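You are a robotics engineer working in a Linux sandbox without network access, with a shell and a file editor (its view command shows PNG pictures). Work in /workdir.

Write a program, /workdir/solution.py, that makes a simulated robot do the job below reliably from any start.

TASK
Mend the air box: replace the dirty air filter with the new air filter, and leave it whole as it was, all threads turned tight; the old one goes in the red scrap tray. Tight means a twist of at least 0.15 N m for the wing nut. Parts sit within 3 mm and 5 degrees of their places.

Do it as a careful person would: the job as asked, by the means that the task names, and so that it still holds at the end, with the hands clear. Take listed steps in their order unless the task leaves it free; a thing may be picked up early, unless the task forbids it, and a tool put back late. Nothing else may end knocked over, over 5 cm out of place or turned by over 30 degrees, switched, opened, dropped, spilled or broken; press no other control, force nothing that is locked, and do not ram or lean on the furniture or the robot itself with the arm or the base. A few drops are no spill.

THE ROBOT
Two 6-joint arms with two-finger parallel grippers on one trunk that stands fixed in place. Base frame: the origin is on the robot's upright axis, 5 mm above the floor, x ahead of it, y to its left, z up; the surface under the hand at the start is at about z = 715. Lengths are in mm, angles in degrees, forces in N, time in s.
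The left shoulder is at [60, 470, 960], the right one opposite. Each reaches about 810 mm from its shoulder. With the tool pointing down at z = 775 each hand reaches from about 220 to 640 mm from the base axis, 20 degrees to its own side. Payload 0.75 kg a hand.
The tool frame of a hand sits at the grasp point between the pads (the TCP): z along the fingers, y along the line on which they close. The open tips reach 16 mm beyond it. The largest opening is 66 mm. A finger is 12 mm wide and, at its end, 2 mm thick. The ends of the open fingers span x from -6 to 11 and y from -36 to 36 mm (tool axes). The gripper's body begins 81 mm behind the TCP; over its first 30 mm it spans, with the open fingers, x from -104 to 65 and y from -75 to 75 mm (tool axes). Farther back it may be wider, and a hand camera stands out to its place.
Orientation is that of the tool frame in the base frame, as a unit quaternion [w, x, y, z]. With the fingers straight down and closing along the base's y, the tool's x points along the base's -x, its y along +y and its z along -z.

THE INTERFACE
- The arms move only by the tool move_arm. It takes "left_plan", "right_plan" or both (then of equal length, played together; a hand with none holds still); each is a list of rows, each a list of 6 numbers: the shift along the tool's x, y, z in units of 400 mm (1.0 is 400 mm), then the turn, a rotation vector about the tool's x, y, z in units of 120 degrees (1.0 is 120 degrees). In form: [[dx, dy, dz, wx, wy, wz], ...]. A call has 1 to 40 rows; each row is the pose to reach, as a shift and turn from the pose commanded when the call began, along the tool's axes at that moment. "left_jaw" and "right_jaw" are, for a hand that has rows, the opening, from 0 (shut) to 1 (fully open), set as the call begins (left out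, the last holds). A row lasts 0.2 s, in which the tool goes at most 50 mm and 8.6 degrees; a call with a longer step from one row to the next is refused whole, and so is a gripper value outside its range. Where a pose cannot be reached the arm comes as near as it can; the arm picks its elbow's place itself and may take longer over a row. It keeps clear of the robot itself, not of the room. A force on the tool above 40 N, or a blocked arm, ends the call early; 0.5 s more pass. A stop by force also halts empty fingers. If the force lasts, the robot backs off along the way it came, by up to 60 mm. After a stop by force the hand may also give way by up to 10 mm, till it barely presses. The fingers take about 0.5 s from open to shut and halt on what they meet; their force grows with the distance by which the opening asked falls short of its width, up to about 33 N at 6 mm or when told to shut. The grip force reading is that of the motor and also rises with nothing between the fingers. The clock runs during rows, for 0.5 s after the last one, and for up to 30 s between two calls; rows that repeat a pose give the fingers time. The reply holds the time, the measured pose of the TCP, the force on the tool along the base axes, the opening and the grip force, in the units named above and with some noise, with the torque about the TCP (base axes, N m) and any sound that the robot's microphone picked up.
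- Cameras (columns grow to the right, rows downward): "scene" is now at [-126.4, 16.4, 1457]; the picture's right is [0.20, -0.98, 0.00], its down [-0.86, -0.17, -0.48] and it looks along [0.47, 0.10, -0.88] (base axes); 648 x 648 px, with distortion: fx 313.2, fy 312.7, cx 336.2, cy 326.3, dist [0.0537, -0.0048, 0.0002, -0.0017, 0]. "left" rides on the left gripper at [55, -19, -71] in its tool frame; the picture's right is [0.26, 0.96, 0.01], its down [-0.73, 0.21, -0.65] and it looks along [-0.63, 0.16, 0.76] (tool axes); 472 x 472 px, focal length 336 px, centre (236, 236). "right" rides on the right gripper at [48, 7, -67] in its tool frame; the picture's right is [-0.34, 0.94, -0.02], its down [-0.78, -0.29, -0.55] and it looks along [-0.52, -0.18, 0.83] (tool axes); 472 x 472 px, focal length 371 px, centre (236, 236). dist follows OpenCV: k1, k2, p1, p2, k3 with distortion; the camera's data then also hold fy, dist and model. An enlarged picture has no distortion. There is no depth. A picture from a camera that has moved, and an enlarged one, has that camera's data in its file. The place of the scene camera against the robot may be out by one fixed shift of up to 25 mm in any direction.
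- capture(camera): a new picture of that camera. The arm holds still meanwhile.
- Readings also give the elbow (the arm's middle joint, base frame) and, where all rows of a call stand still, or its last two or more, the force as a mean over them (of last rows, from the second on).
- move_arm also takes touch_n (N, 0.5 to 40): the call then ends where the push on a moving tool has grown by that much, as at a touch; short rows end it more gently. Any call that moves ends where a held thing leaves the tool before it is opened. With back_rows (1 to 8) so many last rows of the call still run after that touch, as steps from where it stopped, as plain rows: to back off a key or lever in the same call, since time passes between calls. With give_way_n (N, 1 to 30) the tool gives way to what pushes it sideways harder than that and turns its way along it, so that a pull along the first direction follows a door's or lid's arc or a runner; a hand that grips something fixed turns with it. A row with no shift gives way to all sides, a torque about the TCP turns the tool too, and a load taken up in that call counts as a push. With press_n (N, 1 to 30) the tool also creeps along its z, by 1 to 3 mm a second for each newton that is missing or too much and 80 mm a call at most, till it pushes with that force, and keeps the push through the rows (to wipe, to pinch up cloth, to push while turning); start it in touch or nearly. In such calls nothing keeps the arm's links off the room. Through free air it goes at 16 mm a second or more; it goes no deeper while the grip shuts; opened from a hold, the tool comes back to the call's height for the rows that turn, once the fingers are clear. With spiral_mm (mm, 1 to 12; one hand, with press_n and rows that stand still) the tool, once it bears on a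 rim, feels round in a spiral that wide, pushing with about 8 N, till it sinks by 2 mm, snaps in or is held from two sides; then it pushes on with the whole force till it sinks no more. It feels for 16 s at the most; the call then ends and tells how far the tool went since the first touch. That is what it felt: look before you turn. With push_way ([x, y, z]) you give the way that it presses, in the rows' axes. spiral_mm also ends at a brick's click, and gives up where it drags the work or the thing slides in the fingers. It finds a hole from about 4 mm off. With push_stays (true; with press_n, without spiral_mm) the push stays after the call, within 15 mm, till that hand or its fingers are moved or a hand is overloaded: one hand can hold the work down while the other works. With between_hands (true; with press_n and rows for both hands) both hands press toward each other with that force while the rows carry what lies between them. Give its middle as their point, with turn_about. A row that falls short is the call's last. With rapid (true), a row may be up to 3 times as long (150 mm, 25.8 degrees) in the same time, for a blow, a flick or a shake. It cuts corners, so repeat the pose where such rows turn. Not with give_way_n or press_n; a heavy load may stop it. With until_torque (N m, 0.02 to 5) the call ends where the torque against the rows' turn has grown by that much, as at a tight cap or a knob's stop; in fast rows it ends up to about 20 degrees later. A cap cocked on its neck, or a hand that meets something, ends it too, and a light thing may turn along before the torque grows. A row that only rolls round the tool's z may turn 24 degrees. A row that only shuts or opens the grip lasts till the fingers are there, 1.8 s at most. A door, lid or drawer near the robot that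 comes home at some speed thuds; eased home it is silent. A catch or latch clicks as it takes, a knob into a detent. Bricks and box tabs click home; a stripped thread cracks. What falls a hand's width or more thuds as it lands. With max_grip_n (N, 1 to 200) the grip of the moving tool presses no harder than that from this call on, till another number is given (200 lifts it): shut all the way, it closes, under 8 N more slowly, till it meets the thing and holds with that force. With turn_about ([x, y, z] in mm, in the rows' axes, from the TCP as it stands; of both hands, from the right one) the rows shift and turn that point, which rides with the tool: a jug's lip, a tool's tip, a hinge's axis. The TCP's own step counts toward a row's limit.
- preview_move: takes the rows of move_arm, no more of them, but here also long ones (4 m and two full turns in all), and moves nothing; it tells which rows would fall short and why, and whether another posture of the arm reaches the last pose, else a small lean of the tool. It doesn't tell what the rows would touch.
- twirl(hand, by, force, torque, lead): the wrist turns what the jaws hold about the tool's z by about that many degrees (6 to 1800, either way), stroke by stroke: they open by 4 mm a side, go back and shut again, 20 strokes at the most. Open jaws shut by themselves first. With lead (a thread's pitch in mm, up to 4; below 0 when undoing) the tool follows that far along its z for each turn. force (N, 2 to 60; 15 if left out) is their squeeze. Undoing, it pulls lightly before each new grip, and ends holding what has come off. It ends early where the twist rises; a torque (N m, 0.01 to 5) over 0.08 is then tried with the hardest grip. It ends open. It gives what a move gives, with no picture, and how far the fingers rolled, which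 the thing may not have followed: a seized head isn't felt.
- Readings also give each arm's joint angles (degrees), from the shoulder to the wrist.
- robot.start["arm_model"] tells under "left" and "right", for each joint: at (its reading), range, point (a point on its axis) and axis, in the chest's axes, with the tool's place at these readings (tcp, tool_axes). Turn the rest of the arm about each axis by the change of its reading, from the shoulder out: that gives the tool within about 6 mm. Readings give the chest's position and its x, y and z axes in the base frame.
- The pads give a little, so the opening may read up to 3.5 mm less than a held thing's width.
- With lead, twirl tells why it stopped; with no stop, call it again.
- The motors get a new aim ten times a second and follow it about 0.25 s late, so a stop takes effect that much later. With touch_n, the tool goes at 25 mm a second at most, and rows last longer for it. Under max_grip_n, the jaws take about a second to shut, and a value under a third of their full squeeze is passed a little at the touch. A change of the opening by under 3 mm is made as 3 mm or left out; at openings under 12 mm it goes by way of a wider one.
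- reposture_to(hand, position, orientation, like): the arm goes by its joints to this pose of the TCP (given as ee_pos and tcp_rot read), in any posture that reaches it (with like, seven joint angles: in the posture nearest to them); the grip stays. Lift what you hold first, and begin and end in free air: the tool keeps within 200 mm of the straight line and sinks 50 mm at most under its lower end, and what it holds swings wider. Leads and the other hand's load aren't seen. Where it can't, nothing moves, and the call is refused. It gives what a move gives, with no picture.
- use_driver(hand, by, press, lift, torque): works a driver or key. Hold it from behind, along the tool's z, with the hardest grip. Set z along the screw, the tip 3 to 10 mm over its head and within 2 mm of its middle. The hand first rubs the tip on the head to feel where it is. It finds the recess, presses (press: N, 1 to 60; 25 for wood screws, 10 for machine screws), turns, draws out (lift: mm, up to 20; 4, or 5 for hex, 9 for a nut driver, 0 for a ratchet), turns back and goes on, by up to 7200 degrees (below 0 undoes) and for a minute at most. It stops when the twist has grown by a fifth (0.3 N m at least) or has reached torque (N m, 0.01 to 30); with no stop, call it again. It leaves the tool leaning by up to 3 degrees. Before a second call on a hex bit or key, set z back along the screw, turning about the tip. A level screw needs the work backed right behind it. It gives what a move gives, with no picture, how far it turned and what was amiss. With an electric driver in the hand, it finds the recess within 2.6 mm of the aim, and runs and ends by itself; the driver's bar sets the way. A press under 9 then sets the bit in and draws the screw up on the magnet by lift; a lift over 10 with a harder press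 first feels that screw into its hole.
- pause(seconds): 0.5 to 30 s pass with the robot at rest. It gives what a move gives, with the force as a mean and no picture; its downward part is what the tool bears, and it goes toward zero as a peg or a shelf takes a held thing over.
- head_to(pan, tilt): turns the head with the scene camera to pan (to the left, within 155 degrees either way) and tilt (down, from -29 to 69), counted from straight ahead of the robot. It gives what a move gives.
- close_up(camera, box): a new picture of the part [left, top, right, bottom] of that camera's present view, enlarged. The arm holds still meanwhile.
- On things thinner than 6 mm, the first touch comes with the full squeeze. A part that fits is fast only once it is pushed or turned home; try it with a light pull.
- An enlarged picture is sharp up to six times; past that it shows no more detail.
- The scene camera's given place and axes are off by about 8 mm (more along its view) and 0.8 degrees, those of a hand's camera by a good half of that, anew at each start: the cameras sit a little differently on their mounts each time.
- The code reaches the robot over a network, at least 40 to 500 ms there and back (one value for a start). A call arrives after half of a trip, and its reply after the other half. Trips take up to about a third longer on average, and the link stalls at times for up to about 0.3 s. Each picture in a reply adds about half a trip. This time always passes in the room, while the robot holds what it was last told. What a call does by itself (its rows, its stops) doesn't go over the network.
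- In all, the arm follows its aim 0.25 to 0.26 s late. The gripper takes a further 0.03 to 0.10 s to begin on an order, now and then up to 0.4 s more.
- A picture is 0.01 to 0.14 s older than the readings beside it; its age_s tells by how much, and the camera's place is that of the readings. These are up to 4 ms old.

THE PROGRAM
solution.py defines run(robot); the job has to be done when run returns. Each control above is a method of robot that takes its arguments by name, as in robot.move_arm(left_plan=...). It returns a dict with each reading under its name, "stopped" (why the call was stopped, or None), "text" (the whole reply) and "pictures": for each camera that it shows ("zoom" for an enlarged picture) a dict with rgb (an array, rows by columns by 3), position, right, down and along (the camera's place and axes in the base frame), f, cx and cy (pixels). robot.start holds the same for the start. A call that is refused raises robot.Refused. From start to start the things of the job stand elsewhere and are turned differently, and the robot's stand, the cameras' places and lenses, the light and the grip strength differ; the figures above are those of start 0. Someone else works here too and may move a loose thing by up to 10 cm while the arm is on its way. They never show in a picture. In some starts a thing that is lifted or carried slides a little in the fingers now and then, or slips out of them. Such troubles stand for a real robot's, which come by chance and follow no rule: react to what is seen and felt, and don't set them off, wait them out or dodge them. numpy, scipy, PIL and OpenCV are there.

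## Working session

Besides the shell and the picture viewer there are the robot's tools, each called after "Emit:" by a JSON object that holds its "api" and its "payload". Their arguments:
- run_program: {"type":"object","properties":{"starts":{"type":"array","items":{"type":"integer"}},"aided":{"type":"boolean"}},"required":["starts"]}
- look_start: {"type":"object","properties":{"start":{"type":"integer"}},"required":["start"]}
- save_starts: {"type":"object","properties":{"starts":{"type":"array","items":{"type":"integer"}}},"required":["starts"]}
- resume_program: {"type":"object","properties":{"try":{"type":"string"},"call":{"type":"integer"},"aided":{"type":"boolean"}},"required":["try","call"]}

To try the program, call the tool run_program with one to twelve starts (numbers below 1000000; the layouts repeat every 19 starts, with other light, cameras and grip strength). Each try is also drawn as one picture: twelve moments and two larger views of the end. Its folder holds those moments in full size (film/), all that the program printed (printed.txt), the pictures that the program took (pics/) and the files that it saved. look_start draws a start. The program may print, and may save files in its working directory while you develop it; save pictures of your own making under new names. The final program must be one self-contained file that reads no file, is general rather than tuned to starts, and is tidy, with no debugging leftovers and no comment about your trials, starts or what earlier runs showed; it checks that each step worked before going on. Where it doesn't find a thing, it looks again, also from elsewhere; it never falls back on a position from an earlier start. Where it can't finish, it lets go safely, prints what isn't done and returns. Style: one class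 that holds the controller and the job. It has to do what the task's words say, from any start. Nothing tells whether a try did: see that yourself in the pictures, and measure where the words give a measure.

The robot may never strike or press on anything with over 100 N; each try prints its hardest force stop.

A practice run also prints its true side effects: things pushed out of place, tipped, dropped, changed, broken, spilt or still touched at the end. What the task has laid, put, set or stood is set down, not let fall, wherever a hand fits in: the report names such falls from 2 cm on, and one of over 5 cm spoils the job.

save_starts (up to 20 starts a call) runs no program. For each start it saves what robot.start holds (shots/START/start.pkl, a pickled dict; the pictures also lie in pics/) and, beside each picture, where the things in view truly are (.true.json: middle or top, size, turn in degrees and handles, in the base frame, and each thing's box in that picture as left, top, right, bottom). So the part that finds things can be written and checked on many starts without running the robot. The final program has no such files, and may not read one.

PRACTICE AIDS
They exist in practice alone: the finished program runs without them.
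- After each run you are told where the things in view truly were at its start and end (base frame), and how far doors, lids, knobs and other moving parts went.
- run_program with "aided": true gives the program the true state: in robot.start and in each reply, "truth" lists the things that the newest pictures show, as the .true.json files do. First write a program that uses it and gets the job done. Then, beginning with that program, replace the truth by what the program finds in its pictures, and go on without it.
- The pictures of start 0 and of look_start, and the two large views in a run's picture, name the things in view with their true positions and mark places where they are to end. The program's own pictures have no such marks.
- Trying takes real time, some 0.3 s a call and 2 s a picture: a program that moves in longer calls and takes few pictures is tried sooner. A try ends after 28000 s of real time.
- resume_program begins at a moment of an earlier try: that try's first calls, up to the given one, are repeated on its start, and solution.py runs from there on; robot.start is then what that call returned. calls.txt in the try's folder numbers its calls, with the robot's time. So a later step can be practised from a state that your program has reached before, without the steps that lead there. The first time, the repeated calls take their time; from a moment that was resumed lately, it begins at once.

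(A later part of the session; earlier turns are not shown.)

```bash
cd /workdir && ls && cat mk.sh && cat src/a_vision.py
```

```text
dev
mk.sh
pics
runs
shots
solution.py
src
src_018
src_027
src_029
src_032
src_034
start0
#!/bin/bash
cd /workdir; cat src/a_vision.py src/b_job.py src/c_debug.py "$@" > solution.py; python3 -c "import ast;ast.parse(open('/workdir/solution.py').read())"
"""Replace the air filter of an air box with two soft arms.

Things are known by their shape: a model is a list of convex parts whose outlines are matched to
edges in the pictures. Poses are 4x4 matrices in the base frame, in mm; angles are in degrees.
"""
import itertools
from contextlib import suppress
from types import SimpleNamespace

import cv2
import numpy as np
from numpy.linalg import inv, norm
from scipy.linalg import block_diag
from scipy.spatial.transform import Rotation


# ---------------------------------------------------------------- geometry

def shift(x=0.0, y=0.0, z=0.0):
    pose = np.eye(4)
    pose[:3, 3] = x, y, z
    return pose


def turn(x=0.0, y=0.0, z=0.0):
    """The turn by a rotation vector."""
    pose = np.eye(4)
    pose[:3, :3] = cv2.Rodrigues(np.radians([x, y, z]))[0]
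    return pose


def frame(position, axes):
    pose = shift(*position)
    pose[:3, :3] = Rotation.from_matrix(np.asarray(axes)[:3, :3]).as_matrix()
    return pose


def apply(pose, points):
    return np.asarray(points, float) @ pose[:3, :3].T + pose[:3, 3]


def turn_of(pose):
    return Rotation.from_matrix(pose[:3, :3]).as_rotvec(degrees=True)


def yaw_of(pose):
    return np.degrees(np.arctan2(pose[1, 0], pose[0, 0]))


def tilt_of(pose):
    return np.degrees(np.arccos(np.clip(pose[2, 2], -1, 1)))


def level(pose):
    return shift(*pose[:3, 3]) @ turn(z=yaw_of(pose))


def nudged(pose, change, pivot=None):
    """The pose shifted by change[:3] and turned by change[3:] about a pivot, all in base axes."""
    pivot = pose[:3, 3] if pivot is None else pivot
    return shift(*(pivot + change[:3])) @ turn(*change[3:]) @ shift(*-pivot) @ pose


def blend(first, second, part):
    return nudged(first, part * np.r_[second[:3, 3] - first[:3, 3], turn_of(second @ inv(first))])


def apart(first, second):
    """The level distance between two poses."""
    return norm(first[:2, 3] - second[:2, 3])


def slide_between(first, second):
    """The level shift and the turn about the upright from one pose to another."""
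    return np.r_[(second - first)[:2, 3], 0, 0, 0, yaw_of(second @ inv(first))]


def wrap(angle, period=360):
    return (angle + period / 2) % period - period / 2


# ---------------------------------------------------------------- shapes

LIGHT, DARK, BLUE, YELLOW, RED, CONTRAST = range(6)


def prism(half_length, half_width, radius, bottom, top, x=0.0):
    """Corner points of an upright prism over a rounded rectangle."""
    angles = np.radians((np.arange(4)[:, None] * 90 + np.linspace(0.01, 89.99, 7)).ravel())
    rays = np.c_[np.cos(angles), np.sin(angles)]
    ring = np.sign(rays) * [half_length - radius, half_width - radius] + radius * rays + [x, 0]
    return np.array([[*point, z] for z in (bottom, top) for point in ring])


def wing(side):
    profile = ((5.9, 1.0), (11.1, 3.1), (15.4, 10.8), (14.5, 16.9), (9.2, 16.9), (5.3, 8.1))
    return np.array([[side * x, y, z] for x, z in profile for y in (-1.4, 1.4)])


def stud(length):
    """So much of a stud's end, in the frame of its tight nut."""
    return [(np.vstack([prism(3, 3, 3, 11 - length, 10), prism(2, 2, 2, 11, 11)]), CONTRAST, 8),
            (prism(3.5, 3.5, 3.5, 9 - length, 10.5 - length), None, 8)]


def fingers(opening):
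    """Both fingers in the tool frame: their ends have outlines, the rest only hides."""
    def piece(side, *cuts):
        return np.array([[x, side * (opening / 2 + y), z] for z, xs, ys in cuts for x in xs for y in ys])

    tip, neck = (16, (0.3, 10), (0, 1.5)), (-8, (-7.6, 15.3), (1.9, 11.3))
    collar, root = (-7, (-9, 17), (0, 13)), (-60, (-30, 20), (0, 55))
    return [part for side in (1, -1)
            for part in ((piece(side, tip, neck), DARK, 0), (piece(side, collar, root), None, 1))]


def placed(model, pose, cue=True):
    """The model moved to a pose; without cue it only hides what lies behind it."""
    return [(apply(pose, points), look if cue else None, layer) for points, look, layer in model]


def corners(model, pose=np.eye(4)):
    return apply(pose, np.vstack([part[0] for part in model]))


def lowest(model, pose):
    return corners(model, pose)[:, 2].min()


def resting(model, attitude):
    """The model turned to an attitude, with its middle over the origin and its lowest point level with it."""
    middle = apply(attitude, [0, 0, corners(model)[:, 2].max() / 2])
    return shift(*-middle[:2], -lowest(model, attitude)) @ attitude


# A part is (corner points, how it stands out from what is behind it, layer).
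# It hides the outlines of the other parts up to its own layer.
BASE = [(prism(109.8, 59.1, 1, 1.3, 10.3), BLUE, 0), (prism(82.2, 43, 12.3, 10.3, 40), DARK, 1),
        (prism(78.6, 39.4, 9, 40, 40), DARK, 2)]
FILTER = [(prism(45.8, 23.5, 23.5, 0, 5), RED, 3), (prism(43, 21, 21, 5, 50), None, 3),
          (prism(45.8, 23.5, 23.5, 50.2, 55.2), RED, 4)]
COVER = [(prism(82, 43, 12.5, 0, 40), None, 5), (prism(82, 42.8, 12.5, 40, 40), CONTRAST, 6),
         (prism(14.9, 14.9, 14.9, 40, 66), DARK, 10), (prism(11.3, 11.3, 11.3, 66, 66), DARK, 11)]
HOLES = [(prism(4.1, 4.1, 4.1, 40, 40, x), DARK, 7) for x in (-64, 64)]
NUT = [(prism(6.8, 6.8, 6.8, 0.2, 8.4), YELLOW, 9), (wing(1), YELLOW, 9), (wing(-1), YELLOW, 9)]
LUMP = [(prism(7, 7, 7, 1, 11), YELLOW, 0)]  # a nut that lies any way up
TRAY = [(np.vstack([prism(76, 56, 10, 0, 0), prism(79.3, 59.3, 10, 33, 35)]), RED, 0)]
DECK = [(prism(90.5, 600, 1, 835, 835, 90.5), None, 0)]  # the robot's own, in the base frame
PALM = [(points, None, 0) for points in (prism(23, 76, 5, -108, -78), prism(34, 34, 34, -260, -85),
                                         prism(42, 25, 10, -140, -85, -64), prism(23, 22, 10, -82, -58, 43))]


# ---------------------------------------------------------------- vision

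def picture(data, camera, whole=None):
    """A picture with one plane for each way in which a part can stand out; whole is what it enlarges."""
    colours = cv2.split(cv2.GaussianBlur(np.float32(data["rgb"]), (0, 0), 1.0))
    red, green, blue = colours
    total = red + green + blue + 30
    light = np.log(total)
    glare = np.clip(3.3 * cv2.morphologyEx(light, cv2.MORPH_TOPHAT, np.ones((21, 21))) - 0.33, 0, 1)
    glare *= np.clip((np.minimum(red, green) - 140) / 50, 0, 1)
    planes = [light, -light, 3 * (blue - red) / total, 4.6 * (np.minimum(red, green) - blue) / total + 0.6 * glare,
              3 * (red - green) / total]
    axes = np.transpose([data["right"], data["down"], data["along"]])
    pic = SimpleNamespace(camera=camera, colours=colours, planes=planes, clear=np.ones_like(light), focal=data["f"],
                          centre=np.array([data["cx"], data["cy"]]) - 0.5, pose=frame(data["position"], axes),
                          fix=np.eye(4))
    pic.whole = whole or pic
    scale = pic.focal / pic.whole.focal
    pic.clear = cv2.warpAffine(pic.whole.clear, np.c_[scale * np.eye(2), pic.centre - scale * pic.whole.centre],
                               light.shape[::-1], borderMode=cv2.BORDER_REPLICATE)
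    return pic


def moved(pic, change):
    """A copy of the picture with its camera's pose corrected."""
    return SimpleNamespace(**dict(vars(pic), pose=change @ pic.pose, fix=change @ pic.fix, clear=pic.clear.copy()))


def project(pic, points):
    seen = apply(inv(pic.pose), points)
    return seen[..., :2] / np.maximum(seen[..., 2:], 1.0) * pic.focal + pic.centre


def sample(plane, pixels):
    """Values of a plane at pixels of any shape; zero outside of the picture."""
    flat = np.float32(pixels).reshape(-1, 2)
    rows = np.resize(flat, (len(flat) // 1024 + 1, 1024, 2))
    return cv2.remap(plane, rows, None, cv2.INTER_LINEAR).ravel()[:len(flat)].reshape(pixels.shape[:-1])


def silhouette(pic, points):
    pixels = np.int32(np.clip(project(pic, points), -20000, 20000))
    return cv2.fillConvexPoly(np.zeros(pic.clear.shape, np.uint8), cv2.convexHull(pixels), 1) > 0


def hide(pic, model, pose):
    """Leave out of all matching what lies behind this model."""
    for points, _, _ in placed(model, pose):
        pic.clear[silhouette(pic, points)] = 0


def outline(model, eye, spacing):
    """Points on the visible outlines of a model, the outlines' directions there, and their cues."""
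    facing = Rotation.align_vectors([[0, 0, 1]], [-eye / norm(eye)])[0].as_matrix()

    def flatten(points):
        rays = (points - eye) @ facing.T
        return np.float32(rays[:, :2] / np.maximum(rays[:, 2:], 1.0) * norm(eye))

    rings = [points[cv2.convexHull(flatten(points), returnPoints=False).ravel()] for points, _, _ in model]
    flats = [flatten(ring) for ring in rings]
    found = []
    for ring, flat, (_, cue, layer) in zip(rings, flats, model):
        if cue is None:
            continue
        lengths = norm(np.roll(flat, -1, 0) - flat, axis=1)
        ends = np.cumsum(lengths)
        number = int((ends[-1] + 40) / spacing)
        marks = (np.arange(number) + 0.5) / number * ends[-1]
        side = np.searchsorted(ends, marks)
        ways = (np.roll(ring, -1, 0) - ring)[side]
        points = ring[side] + ways * (1 - (ends[side] - marks) / lengths[side])[:, None]
        covers = [other for other, part in zip(flats, model) if other is not flat and part[2] >= layer]
        keep = np.array([all(cv2.pointPolygonTest(other, spot.tolist(), True) < -0.7 for other in covers)
                         for spot in flatten(points)])
        found.append((points[keep], (ways / norm(ways, axis=1)[:, None])[keep], np.full(keep.sum(), cue)))
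    return [np.concatenate(column) for column in zip(*found)]


def traced(pic, model, pose, spacing=3):
    """The outline at a pose: its points, their pixels, the outward normals there and the cues."""
    points, ways, cues = outline(model, apply(inv(pose), pic.pose[:3, 3]), spacing)
    pixels = project(pic, apply(pose, points))
    along = project(pic, apply(pose, points + 0.1 * ways)) - pixels
    normals = along[:, ::-1] * [1, -1] / (norm(along, axis=1)[:, None] + 1e-9)
    return points, pixels, normals, cues


def steps(pic, cues, inside, outside):
    """How much more the inside pixels show each cue than the outside ones; cues go by the first axis."""
    result = np.zeros(inside.shape[:-1], np.float32)
    for cue in np.unique(cues):
        rises = [sample(pic.planes[plane], inside[cues == cue]) - sample(pic.planes[plane], outside[cues == cue])
                 for plane in ((LIGHT, RED) if cue == CONTRAST else (cue,))]
        result[cues == cue] = norm(rises, axis=0) if cue == CONTRAST else rises[0]
    return result


def in_view(pic, model, pose):
    """The part of the traced outline that nothing hides."""
    points, pixels, normals, cues = traced(pic, model, pose)
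    seen = sample(pic.clear, pixels - 4 * normals) * sample(pic.clear, pixels + 4 * normals) > 0.99
    return points[seen], pixels[seen], normals[seen], cues[seen]


def nearest_edges(pic, model, pose, reach):
    """For each outline point in view: the best edge within reach, with its normal and weight."""
    points, pixels, normals, cues = in_view(pic, model, pose)
    if not len(points):
        return points, pixels, normals, cues
    offsets = np.arange(-reach - 1, reach + 2)
    across = normals[:, None, None]
    spots = pixels[:, None, None] + across * offsets[:, None, None] + across[..., ::-1] * [[-1, 1], [0, 0], [1, -1]]
    slope = norm([(sample(plane, spots - across) - sample(plane, spots + across)).mean(2) for plane in pic.colours],
                 axis=0)
    inside, outside = spots[:, 1:-1] - 3 * across, spots[:, 1:-1] + 3 * across
    middle = slope[:, 1:-1]
    strength = np.tanh(steps(pic, cues, inside, outside).mean(2) / 0.2) * np.clip((middle - 2) / 6, 0, 1)
    strength *= (middle >= slope[:, :-2]) & (middle > slope[:, 2:])
    strength *= (sample(pic.clear, inside) * sample(pic.clear, outside)).min(2) > 0.99
    best = (strength * middle ** 0.2 * np.exp(-0.5 * (offsets[1:-1] / reach) ** 2)).argmax(1)
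    rows = np.arange(len(best))
    before, peak, after = (slope[rows, best + k] for k in range(3))
    offset = offsets[best + 1] + np.clip(0.5 * (before - after) / np.minimum(before - 2 * peak + after, -1e-6), -1, 1)
    return points, pixels + normals * offset[:, None], normals, np.clip(2.5 * strength[rows, best] - 0.25, 0, 1)


def fit(pics, model, guess, doubt, reaches=(8, 5, 3, 3)):
    """Refine a pose in one or more pictures; doubt is the guess's error in x, y, z and about them.

    Returns the pose and the share of the outline in view that lies on an edge.
    """
    change, prior = np.zeros(6), np.diag(np.array(doubt, float) ** -2)
    for reach in reaches:
        found = [nearest_edges(pic, model, nudged(guess, change), reach) for pic in pics]
        weights = np.concatenate([each[3] for each in found])
        if len(weights) < 6:
            return guess, 0.0

        def misses(trial):
            pose = nudged(guess, trial)
            return np.concatenate([((project(pic, apply(pose, points)) - edges) * normals).sum(1)
                                   for pic, (points, edges, normals, _) in zip(pics, found)])

        for round_ in range(4):
            miss = misses(change)
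            slopes = np.array([misses(change + 1e-3 * unit) - miss for unit in np.eye(6)]) / 1e-3
            spread = max(reach / (2 + round_), 1.0)
            trust = weights / (1 + (miss / spread) ** 2) ** 2 / spread ** 2
            change -= np.linalg.solve(slopes * trust @ slopes.T + prior, slopes @ (trust * miss) + prior @ change)
    expected = max(len(weights) + 2, sum(len(traced(pic, model, guess)[0]) for pic in pics) / 4)
    return nudged(guess, change), ((abs(misses(change)) < 1.8) * weights).sum() / expected


def merits(pic, model, guess, shifts, step):
    """For each shift of a guess: how much of its outline shows its cues, and how much of it counts."""
    points, _, normals, cues = traced(pic, model, guess, 4 + 1.5 * step)
    points = apply(guess, points)
    pixels = project(pic, points[:, None] + shifts)
    gap = np.maximum(0.8 * step * pic.focal / norm(points - pic.pose[:3, 3], axis=1), 1.5)
    inside, outside = (pixels + sign * (normals * gap[:, None])[:, None] for sign in (-1, 1))
    seen = sample(pic.clear, inside) * sample(pic.clear, outside) > 0.99
    merit = np.tanh(steps(pic, cues, inside, outside) / 0.4) * np.where(cues == CONTRAST, 0.5, 1)[:, None]
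    return (merit * seen).sum(0), seen.sum(0) + 0.2 * len(points) + 1


def search(pics, model, guesses, span, step, keep=4):
    """The most likely few poses among the guesses shifted level by up to span."""
    line = np.arange(-(span // step), span // step + 1) * step
    shifts = np.array([[x, y, 0.0] for x in line for y in line])
    ranked = []
    for guess in guesses:
        scores = np.divide(*np.sum([merits(pic, model, guess, shifts, step) for pic in pics], axis=0))
        ranked += [(scores[k], shift(*shifts[k]) @ guess) for k in np.argsort(-scores)[:12 * keep]]
    chosen = []
    for _, pose in sorted(ranked, key=lambda entry: -entry[0]):
        if all(norm((pose - other)[:3, 3]) > 2.5 * step or norm(turn_of(pose @ inv(other))) > 25 for other in chosen):
            chosen.append(pose)
            if len(chosen) == keep:
                break
    return chosen


def match(pics, model, guesses, span, step, doubt, keep=4):
    """The best fitting pose near the guesses, and its quality.

    The first guess wins unless it is clearly beaten by a pose that shows about as much of the model.
    """
    scale = pics[0].focal / norm(guesses[0][:3, 3] - pics[0].pose[:3, 3])
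    reaches = [reach for reach in (20, 12) if reach < 3 * step * scale] + [8, 5, 3, 3]
    fits = [fit(pics, model, guesses[0], doubt)]
    fits += [fit(pics, model, start, doubt, reaches) for start in search(pics, model, guesses, span, step, keep)]
    shown = np.array([1 + sum(len(in_view(pic, model, pose)[0]) for pic in pics) for pose, _ in fits])
    scores = [quality for _, quality in fits] * np.clip(1.15 * shown / shown[0], 0.7, 1)
    scores[0] += 0.06
    return fits[scores.argmax()]


def turned(pose, most, step):
    """The pose itself and its turns about the upright, by up to most either way."""
    return [nudged(pose, np.r_[0, 0, 0, 0, 0, yaw]) for yaw in sorted(np.arange(-most, most + 1, step), key=abs)]


# ---------------------------------------------------------------- arm kinematics

DOWN = turn(y=180)
JOINTS = [0, 1, 3, 4, 5, 6]  # the third of the seven readings is no joint
TOOL_LENGTH = 199.7          # from the wrist to the TCP
EASY_REACH = 590             # from the shoulder to the wrist
LEANING_REACH = 712          # from the shoulder to the TCP of a leaning tool
ROLL_LIMIT = 170
STOP_LAG = np.array([0, -1.2, -0.2, 0, 0, 0])  # the aim that a stopped arm keeps against its weight


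def forward(arm, angles):
    """The tool's pose at these joint angles, and its Jacobian."""
    chain, axes, pivots = arm.chest, [], []
    for joint, angle in zip(JOINTS, angles):
        axis, pivot = np.array(arm.model["axis"][joint]), np.array(arm.model["point"][joint])
        axes.append(chain[:3, :3] @ axis)
        pivots.append(apply(chain, pivot))
        chain = chain @ shift(*pivot) @ turn(*(axis / norm(axis) * (angle - arm.model["at"][joint]))) @ shift(*-pivot)
    pose = chain @ arm.tip
    return pose, np.radians(np.c_[np.cross(axes, pose[:3, 3] - pivots), TOOL_LENGTH * np.array(axes)].T)


def backward(arm, pose, angles):
    """The joint angles for a pose, next to the given ones."""
    for _ in range(30):
        reached, jacobian = forward(arm, angles)
        miss = np.r_[(pose - reached)[:3, 3], TOOL_LENGTH * np.radians(turn_of(pose @ inv(reached)))]
        if norm(miss) < 0.01:
            break
        change = np.linalg.solve(jacobian.T @ jacobian + 1e-3 * np.eye(6), jacobian.T @ miss)
        angles = angles + change * min(1, 10 / abs(change).max())
    return angles


def lag(arm, angles, ways):
    """Where weight and friction leave each joint against its aim, after moving down (-1) or up (1)."""
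    upper, fore = np.sin(np.radians([angles[1] + 11.3, angles[1] + angles[2]])) - [0, 1]
    falling = arm.bias[0] + [-0.13, -1.59 - 1.67 * upper - 0.72 * fore, -0.8, -0.15, -0.24, -0.17]
    rising = arm.bias[1] + [0.13, 0.07 - 0.41 * upper - 0.12 * fore, 0.03, 0.16, 0.28, 0.13]
    return (falling + rising + ways * (rising - falling)) / 2


def lean_of(pose):
    """The smallest turn that takes the upright to the pose's z."""
    axis = np.cross([0, 0, 1], pose[:3, 2])
    return axis / (norm(axis) + 1e-12) * tilt_of(pose)


def stance(arm, pose):
    """A tool pose as the wrist's place from the shoulder, its bearing, the lean and the roll against the bearing."""
    wrist = apply(pose, [0, 0, -TOOL_LENGTH]) - arm.shoulder
    bearing, lean = np.degrees(np.arctan2(wrist[1], wrist[0])), lean_of(pose @ DOWN)
    return wrist, bearing, lean, wrap(yaw_of(turn(*-lean) @ pose @ DOWN) - bearing)


def stretch(arm, pose):
    """How far the wrist is from the shoulder with the tool upright over a nut at this pose."""
    return norm(pose[:3, 3] + [0, 0, 40] + TOOL_LENGTH * arm.skew[2, :3] - arm.shoulder)


def full_reach(wrists):
    """How far from the shoulder the wrist gets in these directions; downward, the shoulder's range limits it."""
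    dips = np.degrees(np.arctan2(-wrists[..., 2], norm(wrists[..., :2], axis=-1)))
    return 606 * np.cos(np.radians(np.maximum(8.7, 12 + dips)))


def within_reach(arm, pose, pivot=None):
    """The pose, leaned toward the shoulder about a pivot as far as the arm needs."""
    for _ in range(180):
        wrist = stance(arm, pose)[0]
        if norm(wrist) <= full_reach(wrist):
            return pose
        pose = nudged(pose, np.r_[0, 0, 0, wrist[1], -wrist[0], 0] * 0.25 / norm(wrist[:2]), pivot)
    raise InterruptedError(f"the {arm.name} arm cannot reach that far")


def path(arm, start, goal, pace):
    """Poses on which the wrist goes straight and rolls the way that avoids its limit."""
    (wrist, bearing, lean, roll), (wrist_end, bearing_end, lean_end, roll_end) = stance(arm, start), stance(arm, goal)
    swing = wrap(bearing_end - bearing) + np.clip(roll_end, -ROLL_LIMIT - 3, ROLL_LIMIT + 3) - roll
    count = int(max(norm((goal - start)[:3, 3]) / pace, abs(swing) / 7, norm(lean_end - lean) / 3)) + 1
    return [shift(*(arm.shoulder + wrist + part * (wrist_end - wrist))) @ turn(*(lean + part * (lean_end - lean)))
            @ turn(z=bearing + roll + part * swing) @ DOWN @ shift(z=TOOL_LENGTH)
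            for part in np.arange(1, count + 1) / count]


# ---------------------------------------------------------------- the table from above

CELL = 5
GRID = np.dstack(np.meshgrid(np.arange(0, 850, CELL), np.arange(-750, 750, CELL)))


def cells(points):
    return (np.asarray(points)[..., :2] - GRID[0, 0]) / CELL


def footprint(points):
    patch = np.zeros(GRID.shape[:2], np.uint8)
    return cv2.fillConvexPoly(patch, cv2.convexHull(np.int32(cells(points).round())), 1) > 0


def grown(chart, margin):
    size = 2 * round(margin / CELL) + 1
    return cv2.dilate(np.float32(chart), cv2.getStructuringElement(cv2.MORPH_ELLIPSE, (size, size)))
```

```bash
cd /workdir && sed -n 1,480p src/b_job.py
```

```text
# ---------------------------------------------------------------- the job

POOR_FIT, FAIR_FIT, GOOD_FIT = 0.35, 0.45, 0.55
FLAT = [0.01] * 3     # the doubt about a known height and tilt
IMPOSSIBLE = 1e5      # cost of a pose that the arm cannot take
DETOUR = 300          # cost of putting a thing down on its way
PAD_CENTRE = 4.5      # the pads lie this far along the tool's x from the roll axis
WING_SPAN = 30
THREAD = 6            # turns, and mm, from a nut's first bite to its seat
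TIGHT = 0.46          # N m as read; covers all friction on top of the twist asked for
LIGHT_PULL = 10.3     # N as read; a little more than the joints' friction
ROUGH_TABLE = 720     # the height at which the search begins
DECK_EDGE, DECK_TOP = 185, 835  # the robot's own deck
WING_GRASP = shift(z=20.5) @ turn(z=90) @ DOWN
PROBES = [(0, 0)] * 3 + [(radius * np.cos(angle), radius * np.sin(angle))
                         for radius, count in ((1.6, 6), (3.2, 10)) for angle in np.arange(count) * 2 * np.pi / count]
HAND = np.array([[x, y, z] for z, xs, ys in (  # fingertips, fingers, camera and body, in the tool frame
    (16, (5,), (-30, 30)), (-20, (-12, 18), (-45, 45)), (-50, (-20, 10), (-65, 65)), (-55, (70,), (-25, 25)),
    (-81, (-104, -50, 0, 65), (-75, -25, 25, 75))) for x in xs for y in ys])


def thing(name, model, room, seat=None, **traits):
    """What is known of a thing.

    room: half sizes of the table that it takes up, with the fingers. seat: its pose in the box.
    catch: how far over the seat it stops if it misses. lean: how far the tool may lean there.
    widths: the fingers' opening on it along each of its axes.
    grips, side_grips: the pads' poses on it when it stands and when it has toppled. rests, leanings: how
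    it may lie on a level top, and on other things. where: "box", "tray", "table", "hand", "astray" if it
    came to lie elsewhere, or None if it has to be sought. spot: the table room set aside for it.
    failed: the grasps that did not work on it where it lies. undone: how far a nut has been unscrewed.
    """
    return SimpleNamespace(name=name, model=model, room=prism(*room, 10, 0, 0), seat=seat, pose=None, spot=None,
                           failed=[], middle=shift(z=corners(model)[:, 2].max() / 2), **traits)


class AirBoxRepair:
    """The controller and the job. A step raises InterruptedError to be begun anew, RuntimeError to give up."""

    def __init__(self, robot):
        self.robot = robot
        self.state = dict(robot.start)
        self.arms = [self.new_arm(name) for name in ("left", "right")]
        self.held = self.hold = None  # the thing in the hand and its pose in the tool frame
        self.link = np.eye(4)         # from where the hand reckons the held thing to be to where it is seen
        self.views = []               # of the resting cameras, their poses corrected by the box
        self.overview = self.table = self.tall = None
        self.drawn = np.zeros(6)      # how far the hands have slid and turned the box
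        self.box = thing("air box", BASE, (115, 65), where="table")
        self.tray = thing("scrap tray", TRAY, (85, 65), where="table")
        self.cover = thing(
            "cover", COVER + HOLES, (90, 51), shift(z=40), where="box", catch=14, lean=8, widths=(30, 30, 0),
            grips=[shift(z=60)], side_grips=[], rests=[turn()],
            leanings=[turn(x, y) for x in (0, -18, 18, -36, 36) for y in (0, -18, 18)])
        self.old, self.new = self.filters = [thing(
            name, FILTER, (55, 42), shift(z=14), where=where, catch=6, lean=22, widths=(0, 47, 55),
            grips=[shift(z=48) @ turn(y=lean) for lean in (0, -7, 7, -14, 14)],
            side_grips=[shift(z=27.6) @ turn(x=side) @ shift(z=24) @ turn(y=lean)
                        for side in (90, -90) for lean in (0, -14, 14)],
            rests=[turn(x) for x in (0, 90, -90)],
            leanings=[turn(y=y) @ turn(x) for x in (0, -25, 25, -60, 60, -90, 90) for y in (0, -25, 25)])
            for name, where in (("dirty filter", "box"), ("new filter", "table"))]
        self.nuts = [thing(
            name, NUT, (32, 22), shift(x, 0, 80 + THREAD), where="box", catch=5, lean=8, widths=(WING_SPAN, 13.5, 0),
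            grips=[shift(z=4) @ turn(x, y) @ shift(z=14.5) for x, y in ((0, 0), (0, -16), (0, 16), (-15, 0), (15, 0))],
            side_grips=[shift(z=10) @ turn(x=side * angle) @ turn(z=90) @ shift(z=12.5)
                        for side in (1, -1) for angle in range(60, 131, 10)],
            rests=[turn(x) for x in (0, 90, -90, 122, -122)],
            leanings=[turn(x) @ turn(z=roll) for x in (90, -90) for roll in (16, -16)], undone=0)
            for name, x in (("first wing nut", 64), ("second wing nut", -64))]
        self.parts = [*self.filters, self.cover, *self.nuts]
        self.things = [self.box, self.tray, *self.parts]

    # ------------------------------------------------------------ moving an arm

    def new_arm(self, name):
        """skew: the tool's true turn against its readings. mount: the camera's true pose against its data.

        view: the camera's picture from the arm's rest. out: whether the arm has left its rest.
        command: the pose last commanded. bias: what has been learnt about the joints' lag.
        """
        model = self.state["arm_model"][name]
        chest = shift(*self.state["chest position"])
        shoulder = apply(chest, model["point"][1])
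        return SimpleNamespace(name=name, model=model, chest=chest, shoulder=shoulder,
                               tip=frame(model["tcp"], np.transpose(model["tool_axes"])), view=None, out=False,
                               command=None, bias=np.zeros((2, 6)), skew=np.eye(4), mount=np.eye(4))

    def call(self, control, **arguments):
        reply = getattr(self.robot, control)(**arguments)
        self.state.update(reply)
        return reply

    def reading(self, key):
        return self.state[f"{self.arm.name}_{key}"]

    def read_pose(self):
        return frame(self.reading("ee_pos"), Rotation.from_quat(np.roll(self.reading("tcp_rot"), -1)).as_matrix())

    def joints(self):
        return backward(self.arm, self.read_pose(), np.array(self.reading("joint angles"))[JOINTS])

    def tool(self):
        """Where the tool truly is."""
        return frame(self.reading("ee_pos"), self.arm.skew @ self.read_pose())

    def as_read(self, pose):
        return frame(pose[:3, 3], self.arm.skew.T @ pose)

    def reachable(self, pose, pivot=None):
        pose = within_reach(self.arm, self.as_read(pose), pivot)
        return frame(pose[:3, 3], self.arm.skew @ pose)

    def play(self, rows, **options):
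        """Run rows given in mm and degrees, and notice if the held thing gets lost."""
        arm = self.arm
        options[f"{arm.name}_plan"] = (np.array(rows) / [400, 400, 400, 120, 120, 120]).tolist()
        stopped = self.call("move_arm", **options)["stopped"]
        arm.command = arm.command @ shift(*rows[-1][:3]) @ turn(*rows[-1][3:])
        if stopped:
            arm.command = forward(arm, self.joints() + STOP_LAG)[0]
        if self.held and (self.reading("opening") < 2 or "left the tool" in (stopped or "")):
            lost, self.held = self.held, None
            lost.pose, lost.where = self.tool() @ self.hold, None
            raise InterruptedError(f"the {lost.name} slipped out of the fingers")
        return stopped

    def command(self, poses):
        """Send the arm's aim through these poses."""
        aims = [self.arm.command]
        for pose in poses:
            step = inv(aims[-1]) @ pose
            count = int(max(norm(step[:3, 3]) / 48, norm(turn_of(step)) / 8)) + 1
            aims += [blend(aims[-1], pose, part) for part in np.arange(1, count + 1) / count]
        for first in range(1, len(aims), 22):
            rows = inv(self.arm.command) @ np.array(aims[first:first + 22])
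            stopped = self.play([np.r_[row[:3, 3], turn_of(row)] for row in rows])
            if stopped:
                raise InterruptedError(f"the arm was stopped: {stopped}")

    def move(self, goal, pace=30, learn=False):
        """Move the tool, aiming each joint ahead by its lag. In free air it can learn from the miss."""
        arm, course = self.arm, [self.joints()]
        for pose in path(arm, self.read_pose(), within_reach(arm, self.as_read(goal)), pace):
            course.append(backward(arm, pose, course[-1]))
        slack = [0.02, 0.025, 0.04, 0.06, 0.06, 0.1]
        ways = np.sign(course[-1] - course[0]) * (abs(course[-1] - course[0]) > slack)
        last, aims = course[0], []
        for angles in course[1:]:
            moving = abs(angles - last) > slack
            ways, last = np.where(moving, np.sign(angles - last), ways), np.where(moving, angles, last)
            if not aims:
                aims.append(course[0] + lag(arm, angles, ways))
            aims.append(angles + lag(arm, angles, ways))
        self.command([forward(arm, angles)[0] for angles in aims + aims[-1:]])
        if learn and not self.strained():
            arm.bias += np.clip(course[-1] - self.joints(), -0.6, 0.6) * np.where([ways < 0, ways > 0], 0.45, 0.2)

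    def strained(self):
        """Whether the tool meets more force than the joints' friction explains."""
        force = self.reading("wrist_force")
        return force[2] > 13 or norm(force) > 30

    def settle(self, goal, tolerance=1.0, pace=10):
        """Correct the tool's pose till it is at the goal, or just clear of what it comes to bear on."""
        goal = self.reachable(goal)
        for _ in range(8):
            miss = inv(goal) @ self.tool()
            if max(norm(miss[:3, 3] * [1, 1, 0.6]), norm(turn_of(miss))) < tolerance:
                return
            self.move(goal, pace, learn=True)
            if self.strained():
                self.move(shift(z=max((self.tool() - goal)[2, 3], 0) + 1) @ goal, pace)
                return

    def lower(self, goal, press=0):
        """Sink in short stages till press beyond the goal or a touch; returns the height left.

        Friction alone can hold the tool back or read as some newtons, but hardly both at once.
        """
        height = (self.tool() - goal)[2, 3]
        for aim in [*np.linspace(height, -press, int(abs(height + press) / 5) + 2)[1:], -press - 3, -press - 6]:
            if aim < -press and height < 3:
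                break
            self.move(shift(z=aim) @ goal, 2.5)
            height, force = (self.tool() - goal)[2, 3], self.reading("wrist_force")[2]
            if force > np.interp(height - aim, (1, 3), (14, 7.5)) or height - aim > 14:
                break
        return height

    def travel(self, goal, pace=30):
        """Go up, across and down, no higher than it takes to clear what lies on the way."""
        start, goal = self.tool(), self.reachable(goal)
        points = np.vstack([HAND[:2], corners(self.held.model, self.hold)]) if self.held else HAND[:2]
        poses, chart = [start] + path(self.arm, start, goal, 25), grown(self.heights(), 15)
        hang = max(pose[2, 3] - apply(pose, points)[:, 2].min() for pose in poses)
        height = chart[footprint(np.vstack([apply(pose, points) for pose in poses]))].max()
        height += hang + (38 if self.held else 20)
        for pose in poses:
            body = apply(pose, HAND)
            height = max(height, pose[2, 3] + (sample(chart, cells(body)) + 10 - body[:, 2]).max())
        if start[2, 3] < height - 4:
            self.move(shift(z=height - start[2, 3]) @ start, pace / 3)
        self.move(shift(z=max(height - goal[2, 3], 0)) @ goal, pace)

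    def ease(self):
        """Aim where the tool is, so that the arm pushes no way."""
        angles = self.joints()
        self.command([forward(self.arm, angles + lag(self.arm, angles, 0))[0]])

    def spin(self, angle, pace=23, **options):
        """Roll the wrist alone; positive is anticlockwise from above."""
        count = int(np.ceil(abs(angle) / pace)) or 1
        stopped = self.play([[0, 0, 0, 0, 0, -angle * k / count] for k in range(1, count + 1)], **options)
        if stopped:
            self.ease()
        return stopped

    def jaws(self, opening):
        self.play([[0.0] * 6], **{f"{self.arm.name}_jaw": opening / 66})

    def roll(self, pose):
        return stance(self.arm, self.as_read(pose))[3]

    def porch(self):
        """A high pose between the arm's rest and the work."""
        way = self.box.pose[:2, 3] - self.arm.shoulder[:2]
        return shift(*(self.arm.shoulder + [*(380 * way / norm(way)), 70])) @ DOWN

    def rest(self):
        """A pose aside of the work, from which the hand's camera sees the box past the fingertips."""
        shoulder = self.arm.shoulder
        wrist = shoulder + [190, 30 * np.sign(shoulder[1]), 290]
        way = (self.box.pose[:3, 3] if self.overview else [400, 0, ROUGH_TABLE]) - wrist
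        heading, slant = np.degrees(np.arctan2([way[1], norm(way[:2])], [way[0], -way[2]]))
        return shift(*wrist) @ turn(z=heading) @ turn(y=12 - slant) @ DOWN @ shift(z=TOOL_LENGTH)

    def stow(self):
        """Take the arm to its rest, out of the scene camera's view and of the other arm's way."""
        arm = self.arm
        if arm.out:
            self.travel(self.porch(), 40)
        if arm.out or not arm.view:
            rest = self.rest()
            self.call("reposture_to", hand=arm.name, position=rest[:3, 3].tolist(),
                      orientation=np.roll(Rotation.from_matrix(rest[:3, :3]).as_quat(), 1).tolist())
            arm.command, arm.out = rest, False
            self.play([[0.0] * 6] * 4, **({} if self.held else {f"{arm.name}_jaw": 1}))
            arm.view = self.hand_picture()

    def use(self, arm):
        if arm is not self.arm:
            self.stow()
            self.arm = arm
        if not arm.out:
            arm.out, self.views = True, [view for view in self.views if view.camera != arm.name]
            self.move(self.porch(), 40)

    # ------------------------------------------------------------ looking

    def overlook(self):
        """The scene camera's whole view, free of distortion."""
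        size = len(self.robot.start["pictures"]["scene"]["rgb"])
        return picture(self.call("close_up", camera="scene", box=[0, 0, size, size])["pictures"]["zoom"], "scene")

    def close_up(self, view, pose, span):
        """A new, enlarged picture around a pose, from a camera that has not moved since this view."""
        whole, size = moved(view.whole, view.fix), len(view.whole.clear)
        half = np.clip(span * whole.focal / norm((pose - whole.pose)[:3, 3]), size / 12, size / 2)
        middle = np.clip(project(whole, pose[:3, 3]), half, size - half)
        reply = self.call("close_up", camera=view.camera, box=np.r_[middle - half, middle + half].astype(int).tolist())
        return moved(picture(reply["pictures"]["zoom"], view.camera, view.whole), view.fix)

    def hand_picture(self, mask=True):
        name = self.arm.name
        pic = picture(self.call("capture", camera=name)["pictures"][name], name)
        pic.pose = self.tool() @ self.arm.mount @ inv(self.read_pose()) @ pic.pose
        if mask:
            hide(pic, fingers(self.reading("opening")), self.tool())
        return pic

    def registered(self, view, known):
        """A resting camera's view with its pose corrected by the box; the scene camera tells where the box stands."""
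        better, guesses = view, turned(self.box.pose, 6, 3)
        for span, step, least in ((140, 5, POOR_FIT), (20, 2, FAIR_FIT)):
            pic = self.screen(self.close_up(better, self.box.pose @ shift(z=35), 120 + span), self.box, self.box.pose)
            doubt = [8, 8, 2, 0.5, 0.5, 6] if view.camera in known else [8, 8, 8, step, step, 6]
            seen, quality = match([pic], self.model_of(self.box), guesses, span, step, doubt, 8)
            if quality < least:
                return view
            ray = (seen - pic.pose)[:3, 3]
            if view.camera == "scene":
                self.note(self.box, level(shift(*ray * (self.box.pose - seen)[2, 3] / ray[2]) @ seen))
            aim = Rotation.align_vectors((self.box.pose - pic.pose)[:3, 3], ray)[0].as_rotvec(degrees=True)
            change = nudged(np.eye(4), np.r_[0, 0, 0, aim], pic.pose[:3, 3])
            better, guesses = moved(better, change), [change @ seen] + turned(self.box.pose, 6, 3)
        self.views.append(moved(view.whole, self.box.pose @ inv(seen) @ pic.fix))
        return self.views[-1]

    def step_back(self):
        """Rest the arms, so that all three cameras see the box."""
        self.stow()
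        known, self.views = [view.camera for view in self.views], []
        self.overview = self.registered(self.overview, known)
        for arm in self.arms:
            arm.view = self.registered(arm.view, known)
        if not self.views:
            self.lose(self.box)

    @staticmethod
    def lose(item):
        item.where = None
        raise InterruptedError(f"the {item.name} is not where it was")

    def model_of(self, item):
        """A thing as it looks now: the box with what is on it, and a filter that is no redder than the tray."""
        if item.model is FILTER and self.table is not None and apart(item.pose, self.tray.pose) < 130:
            return [(points, None if cue is None else CONTRAST, layer) for points, cue, layer in FILTER]
        if item is not self.box:
            return item.model
        shut = self.cover.where in ("box", None)
        model = BASE + placed(self.cover.model, self.cover.seat, cue=self.cover.where) * shut
        if any(part.where == "box" for part in self.filters) and not shut:
            model += placed(FILTER, self.new.seat, cue=False)  # it has too much play to go by
        for nut in self.nuts:
            model += placed(NUT[:1] if nut.where == "box" else stud(8 if shut else 29), nut.seat @ shift(z=-THREAD))
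        return model

    def screen(self, pic, item, pose):
        """Leave out of a picture the things that stand between the camera and a thing at this pose."""
        place, line = footprint([pose[:3, 3]]), footprint([pose[:3, 3], pic.pose[:3, 3]])
        for other in self.things:
            if other is not item and other.where in ("table", "tray", "astray"):
                hollow = other is self.tray or other is self.box and self.cover.where != "box"
                model = BASE if other is self.box and hollow else self.model_of(other)
                for points, _, _ in placed(model, other.pose):
                    top, patch = points[points[:, 2] > points[:, 2].max() - 1], footprint(points)
                    if top[0, 2] > pose[2, 3] + 12 and (patch & line).any():
                        mouth = silhouette(pic, 0.9 * top + 0.1 * top.mean(0)) & (hollow and (patch & place).any())
                        pic.clear[silhouette(pic, points) & ~mouth] = 0
        return pic

    def note(self, item, pose):
        """Keep a thing's pose; what is on the box goes with the box."""
        item.pose = pose
        for part in self.parts:
            if item is self.box and part.where == "box":
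                twist = yaw_of(inv(pose) @ part.pose) if part.model is NUT and part.pose is not None else 0
                part.pose = pose @ part.seat @ turn(z=twist)

    def sight(self, item, span=8, spin=6, tilt=2.0, pic=None):
        """Find a thing near its known pose with the hand's camera.

        The things stand level, so a small tilt in the picture is the hand's own.
        """
        pic = pic or self.hand_picture()
        step = min(1.5 + span / 12, 2.5 if item.model is NUT else 6)
        rises = (0, -18, 18) if item is self.box and span > 40 else (0,)
        turns = turned(item.pose, spin, 15 if item.model is NUT else 6)
        guesses = [shift(z=rise) @ pose for rise in rises for pose in turns]
        pose, quality = match([pic], self.model_of(item), guesses, span, step, [6, 6, 3 + span / 8, tilt, tilt, 6])
        if quality < GOOD_FIT:
            return False
        if tilt >= 1 and tilt_of(pose) < (10 if item is self.box else 3.5):
            change = np.r_[0, 0, 0, -lean_of(pose)]
            pose, pic.pose = (nudged(seen, change, self.tool()[:3, 3]) for seen in (pose, pic.pose))
            self.arm.skew = nudged(self.arm.skew, change)
        self.note(item, pose)
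        return True

    def expect(self, item, span=8, spin=6, tilt=2.0):
        """Sight a thing, further afield if it has been moved."""
        pic = self.hand_picture()
        for other in self.parts:
            if other is not item and other.model is item.model and other.where:
                length, width, height = corners(other.model).max(0)
                hide(pic, [(prism(length + 8, width + 8, 5, 0, height), None, 0)], other.pose)
        if not (self.sight(item, span, spin, tilt, pic) or self.sight(item, 120, 90, tilt, pic)):
            self.lose(item)
        return pic

    def sight_hold(self):
        """See how the held thing sits in the fingers; tells whether it could be made out."""
        pics = [moved(self.hand_picture(), inv(self.tool()))]
        self.held.pose = self.tool() @ self.hold
        model = self.model_of(self.held)
        hold, quality = match(pics, model, turned(self.hold, 30, 5), 4, 1.5, [3, 1, 3, 0.3, 2, 4])
        if quality < 0.7:
            slides = [shift(z=sink) @ turn(y=tip) @ turn(z=twist) @ self.hold
                      for sink in range(-4, 17, 4) for tip in range(-24, 25, 8) for twist in (-10, 0, 10)]
            slid = match(pics, model, [hold] + slides, 8, 2, [4, 1, 4, 0.5, 5, 5])
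            if slid[1] > quality + 0.12 * (quality >= GOOD_FIT):
                hold, quality = slid
        if quality >= GOOD_FIT:
            self.hold = hold
        return quality >= GOOD_FIT

    def watch(self, view, guess):
        """Where a resting camera sees the held part against the box, or None."""
        item, tool, hand = self.held, guess @ inv(self.hold), fingers(self.reading("opening"))
        pic = self.close_up(view, *((guess, 80) if item.model is NUT else (self.box.pose @ shift(z=50), 145)))
        around = self.screen(moved(pic, np.eye(4)), self.box, self.box.pose)
        hide(around, placed(item.model, self.hold) + hand + PALM, tool)
        box, quality = fit([around], self.model_of(self.box), self.box.pose, [4, 4, *FLAT, 3])
        if quality < POOR_FIT:
            return None
        if quality > FAIR_FIT:
            self.box.where = "table"
        if item.model is FILTER:
            self.screen(pic, item, guess)
        if item.model is NUT:
            seen, quality = self.match_held_nut(pic, guess, placed(hand, inv(self.hold)))
        else:
            hide(pic, hand + PALM, tool)
            seen, quality = match([pic], item.model, [guess], 12, 2, [4, 4, 0.01, 2, 2, 3])
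        return self.box.pose @ inv(box) @ seen if quality > GOOD_FIT else None

    @staticmethod
    def match_held_nut(pic, guess, hand):
        """Find the held nut together with the fingertips round it, then by itself."""
        both = NUT + [(points, cue, layer + 10) for points, cue, layer in hand]
        rough, quality = match([pic], both, [guess], 12, 2, [4, 4, *FLAT, 1])
        hide(pic, min(hand[:2], hand[2:], key=lambda finger: norm(corners(finger, rough) - pic.pose[:3, 3])), rough)
        alone = match([pic], NUT, [rough], 5, 1, [1.5, 1.5, *FLAT, 2])
        return alone if alone[1] > GOOD_FIT else (rough, quality - 0.1)

    def observe(self):
        """Move the held part's reckoned pose to where the resting cameras' rays meet; tells whether any saw it."""
        reckoned = self.tool() @ self.hold
        guess, self.box.where = self.link @ reckoned, None
        sightings = [(view, seen) for view in self.views for seen in [self.watch(view, guess)] if seen is not None]
        if not self.box.where:
            self.lose(self.box)
        weight, pull, middle = np.diag([0.1, 0.1, 1, 0.2, 0.2, 0.2]), np.zeros(6), (guess @ self.held.middle)[:3, 3]
        for view, seen in sightings:
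            ray = middle - view.pose[:3, 3]
            along = np.outer(ray, ray) / (ray @ ray)
            trust = block_diag(6 * (np.eye(3) - along), 0.5 * np.eye(3) + 4 * along)
            weight += trust
            pull += trust @ np.r_[(seen @ self.held.middle)[:3, 3] - middle, turn_of(seen @ inv(guess))]
        self.link = nudged(guess, np.linalg.solve(weight, pull), middle) @ inv(reckoned)
        return bool(sightings)

    def view_box(self, span=15, spin=6):
        """Look at the whole box from over one of its ends."""
        views = [self.reachable(self.box.pose @ turn(z=yaw) @ shift(z=190) @ DOWN @ shift(x=35), self.box.pose[:3, 3])
                 for yaw in (0, 180)]
        self.travel(min(views, key=lambda view: abs(self.roll(view))))
        return self.expect(self.box, span, spin)

    def spot(self, item, pic, guesses, span, step):
        """Search a picture for a thing that stands on the table, and check the likely places in enlargements."""
        model, best = self.model_of(item), (None, GOOD_FIT)
        doubt = [8, 8, 12 if self.box.pose is None else 0.05, 0.1, 0.1, 8]
        for guess in search([pic], model, guesses, span, step):
            found = match([self.close_up(pic, guess @ shift(z=30), 150)], model, turned(guess, 12, 6), 25, 3, doubt)
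            best = max(best, found, key=lambda result: result[1])
            if best[1] > 0.72:
                break
        if best[0] is not None:
            self.note(item, level(best[0]))
        return best[0] is not None

    def survey(self):
        """With the arms aside, find the things and the free table."""
        for arm in self.arms:
            self.arm = arm
            self.stow()

        def spotted(item):
            table_z = ROUGH_TABLE if self.box.pose is None else self.box.pose[2, 3]
            guesses = [shift(470, y, table_z) @ turn(z=yaw) for y in (-270, 270) for yaw in range(0, 180, 10)]
            return self.spot(item, self.overview, guesses, 270, 8)

        for pan, tilt in ((0, 55), (25, 48), (-25, 48)):
            self.call("head_to", pan=pan, tilt=tilt)
            self.overview = self.overlook()
```

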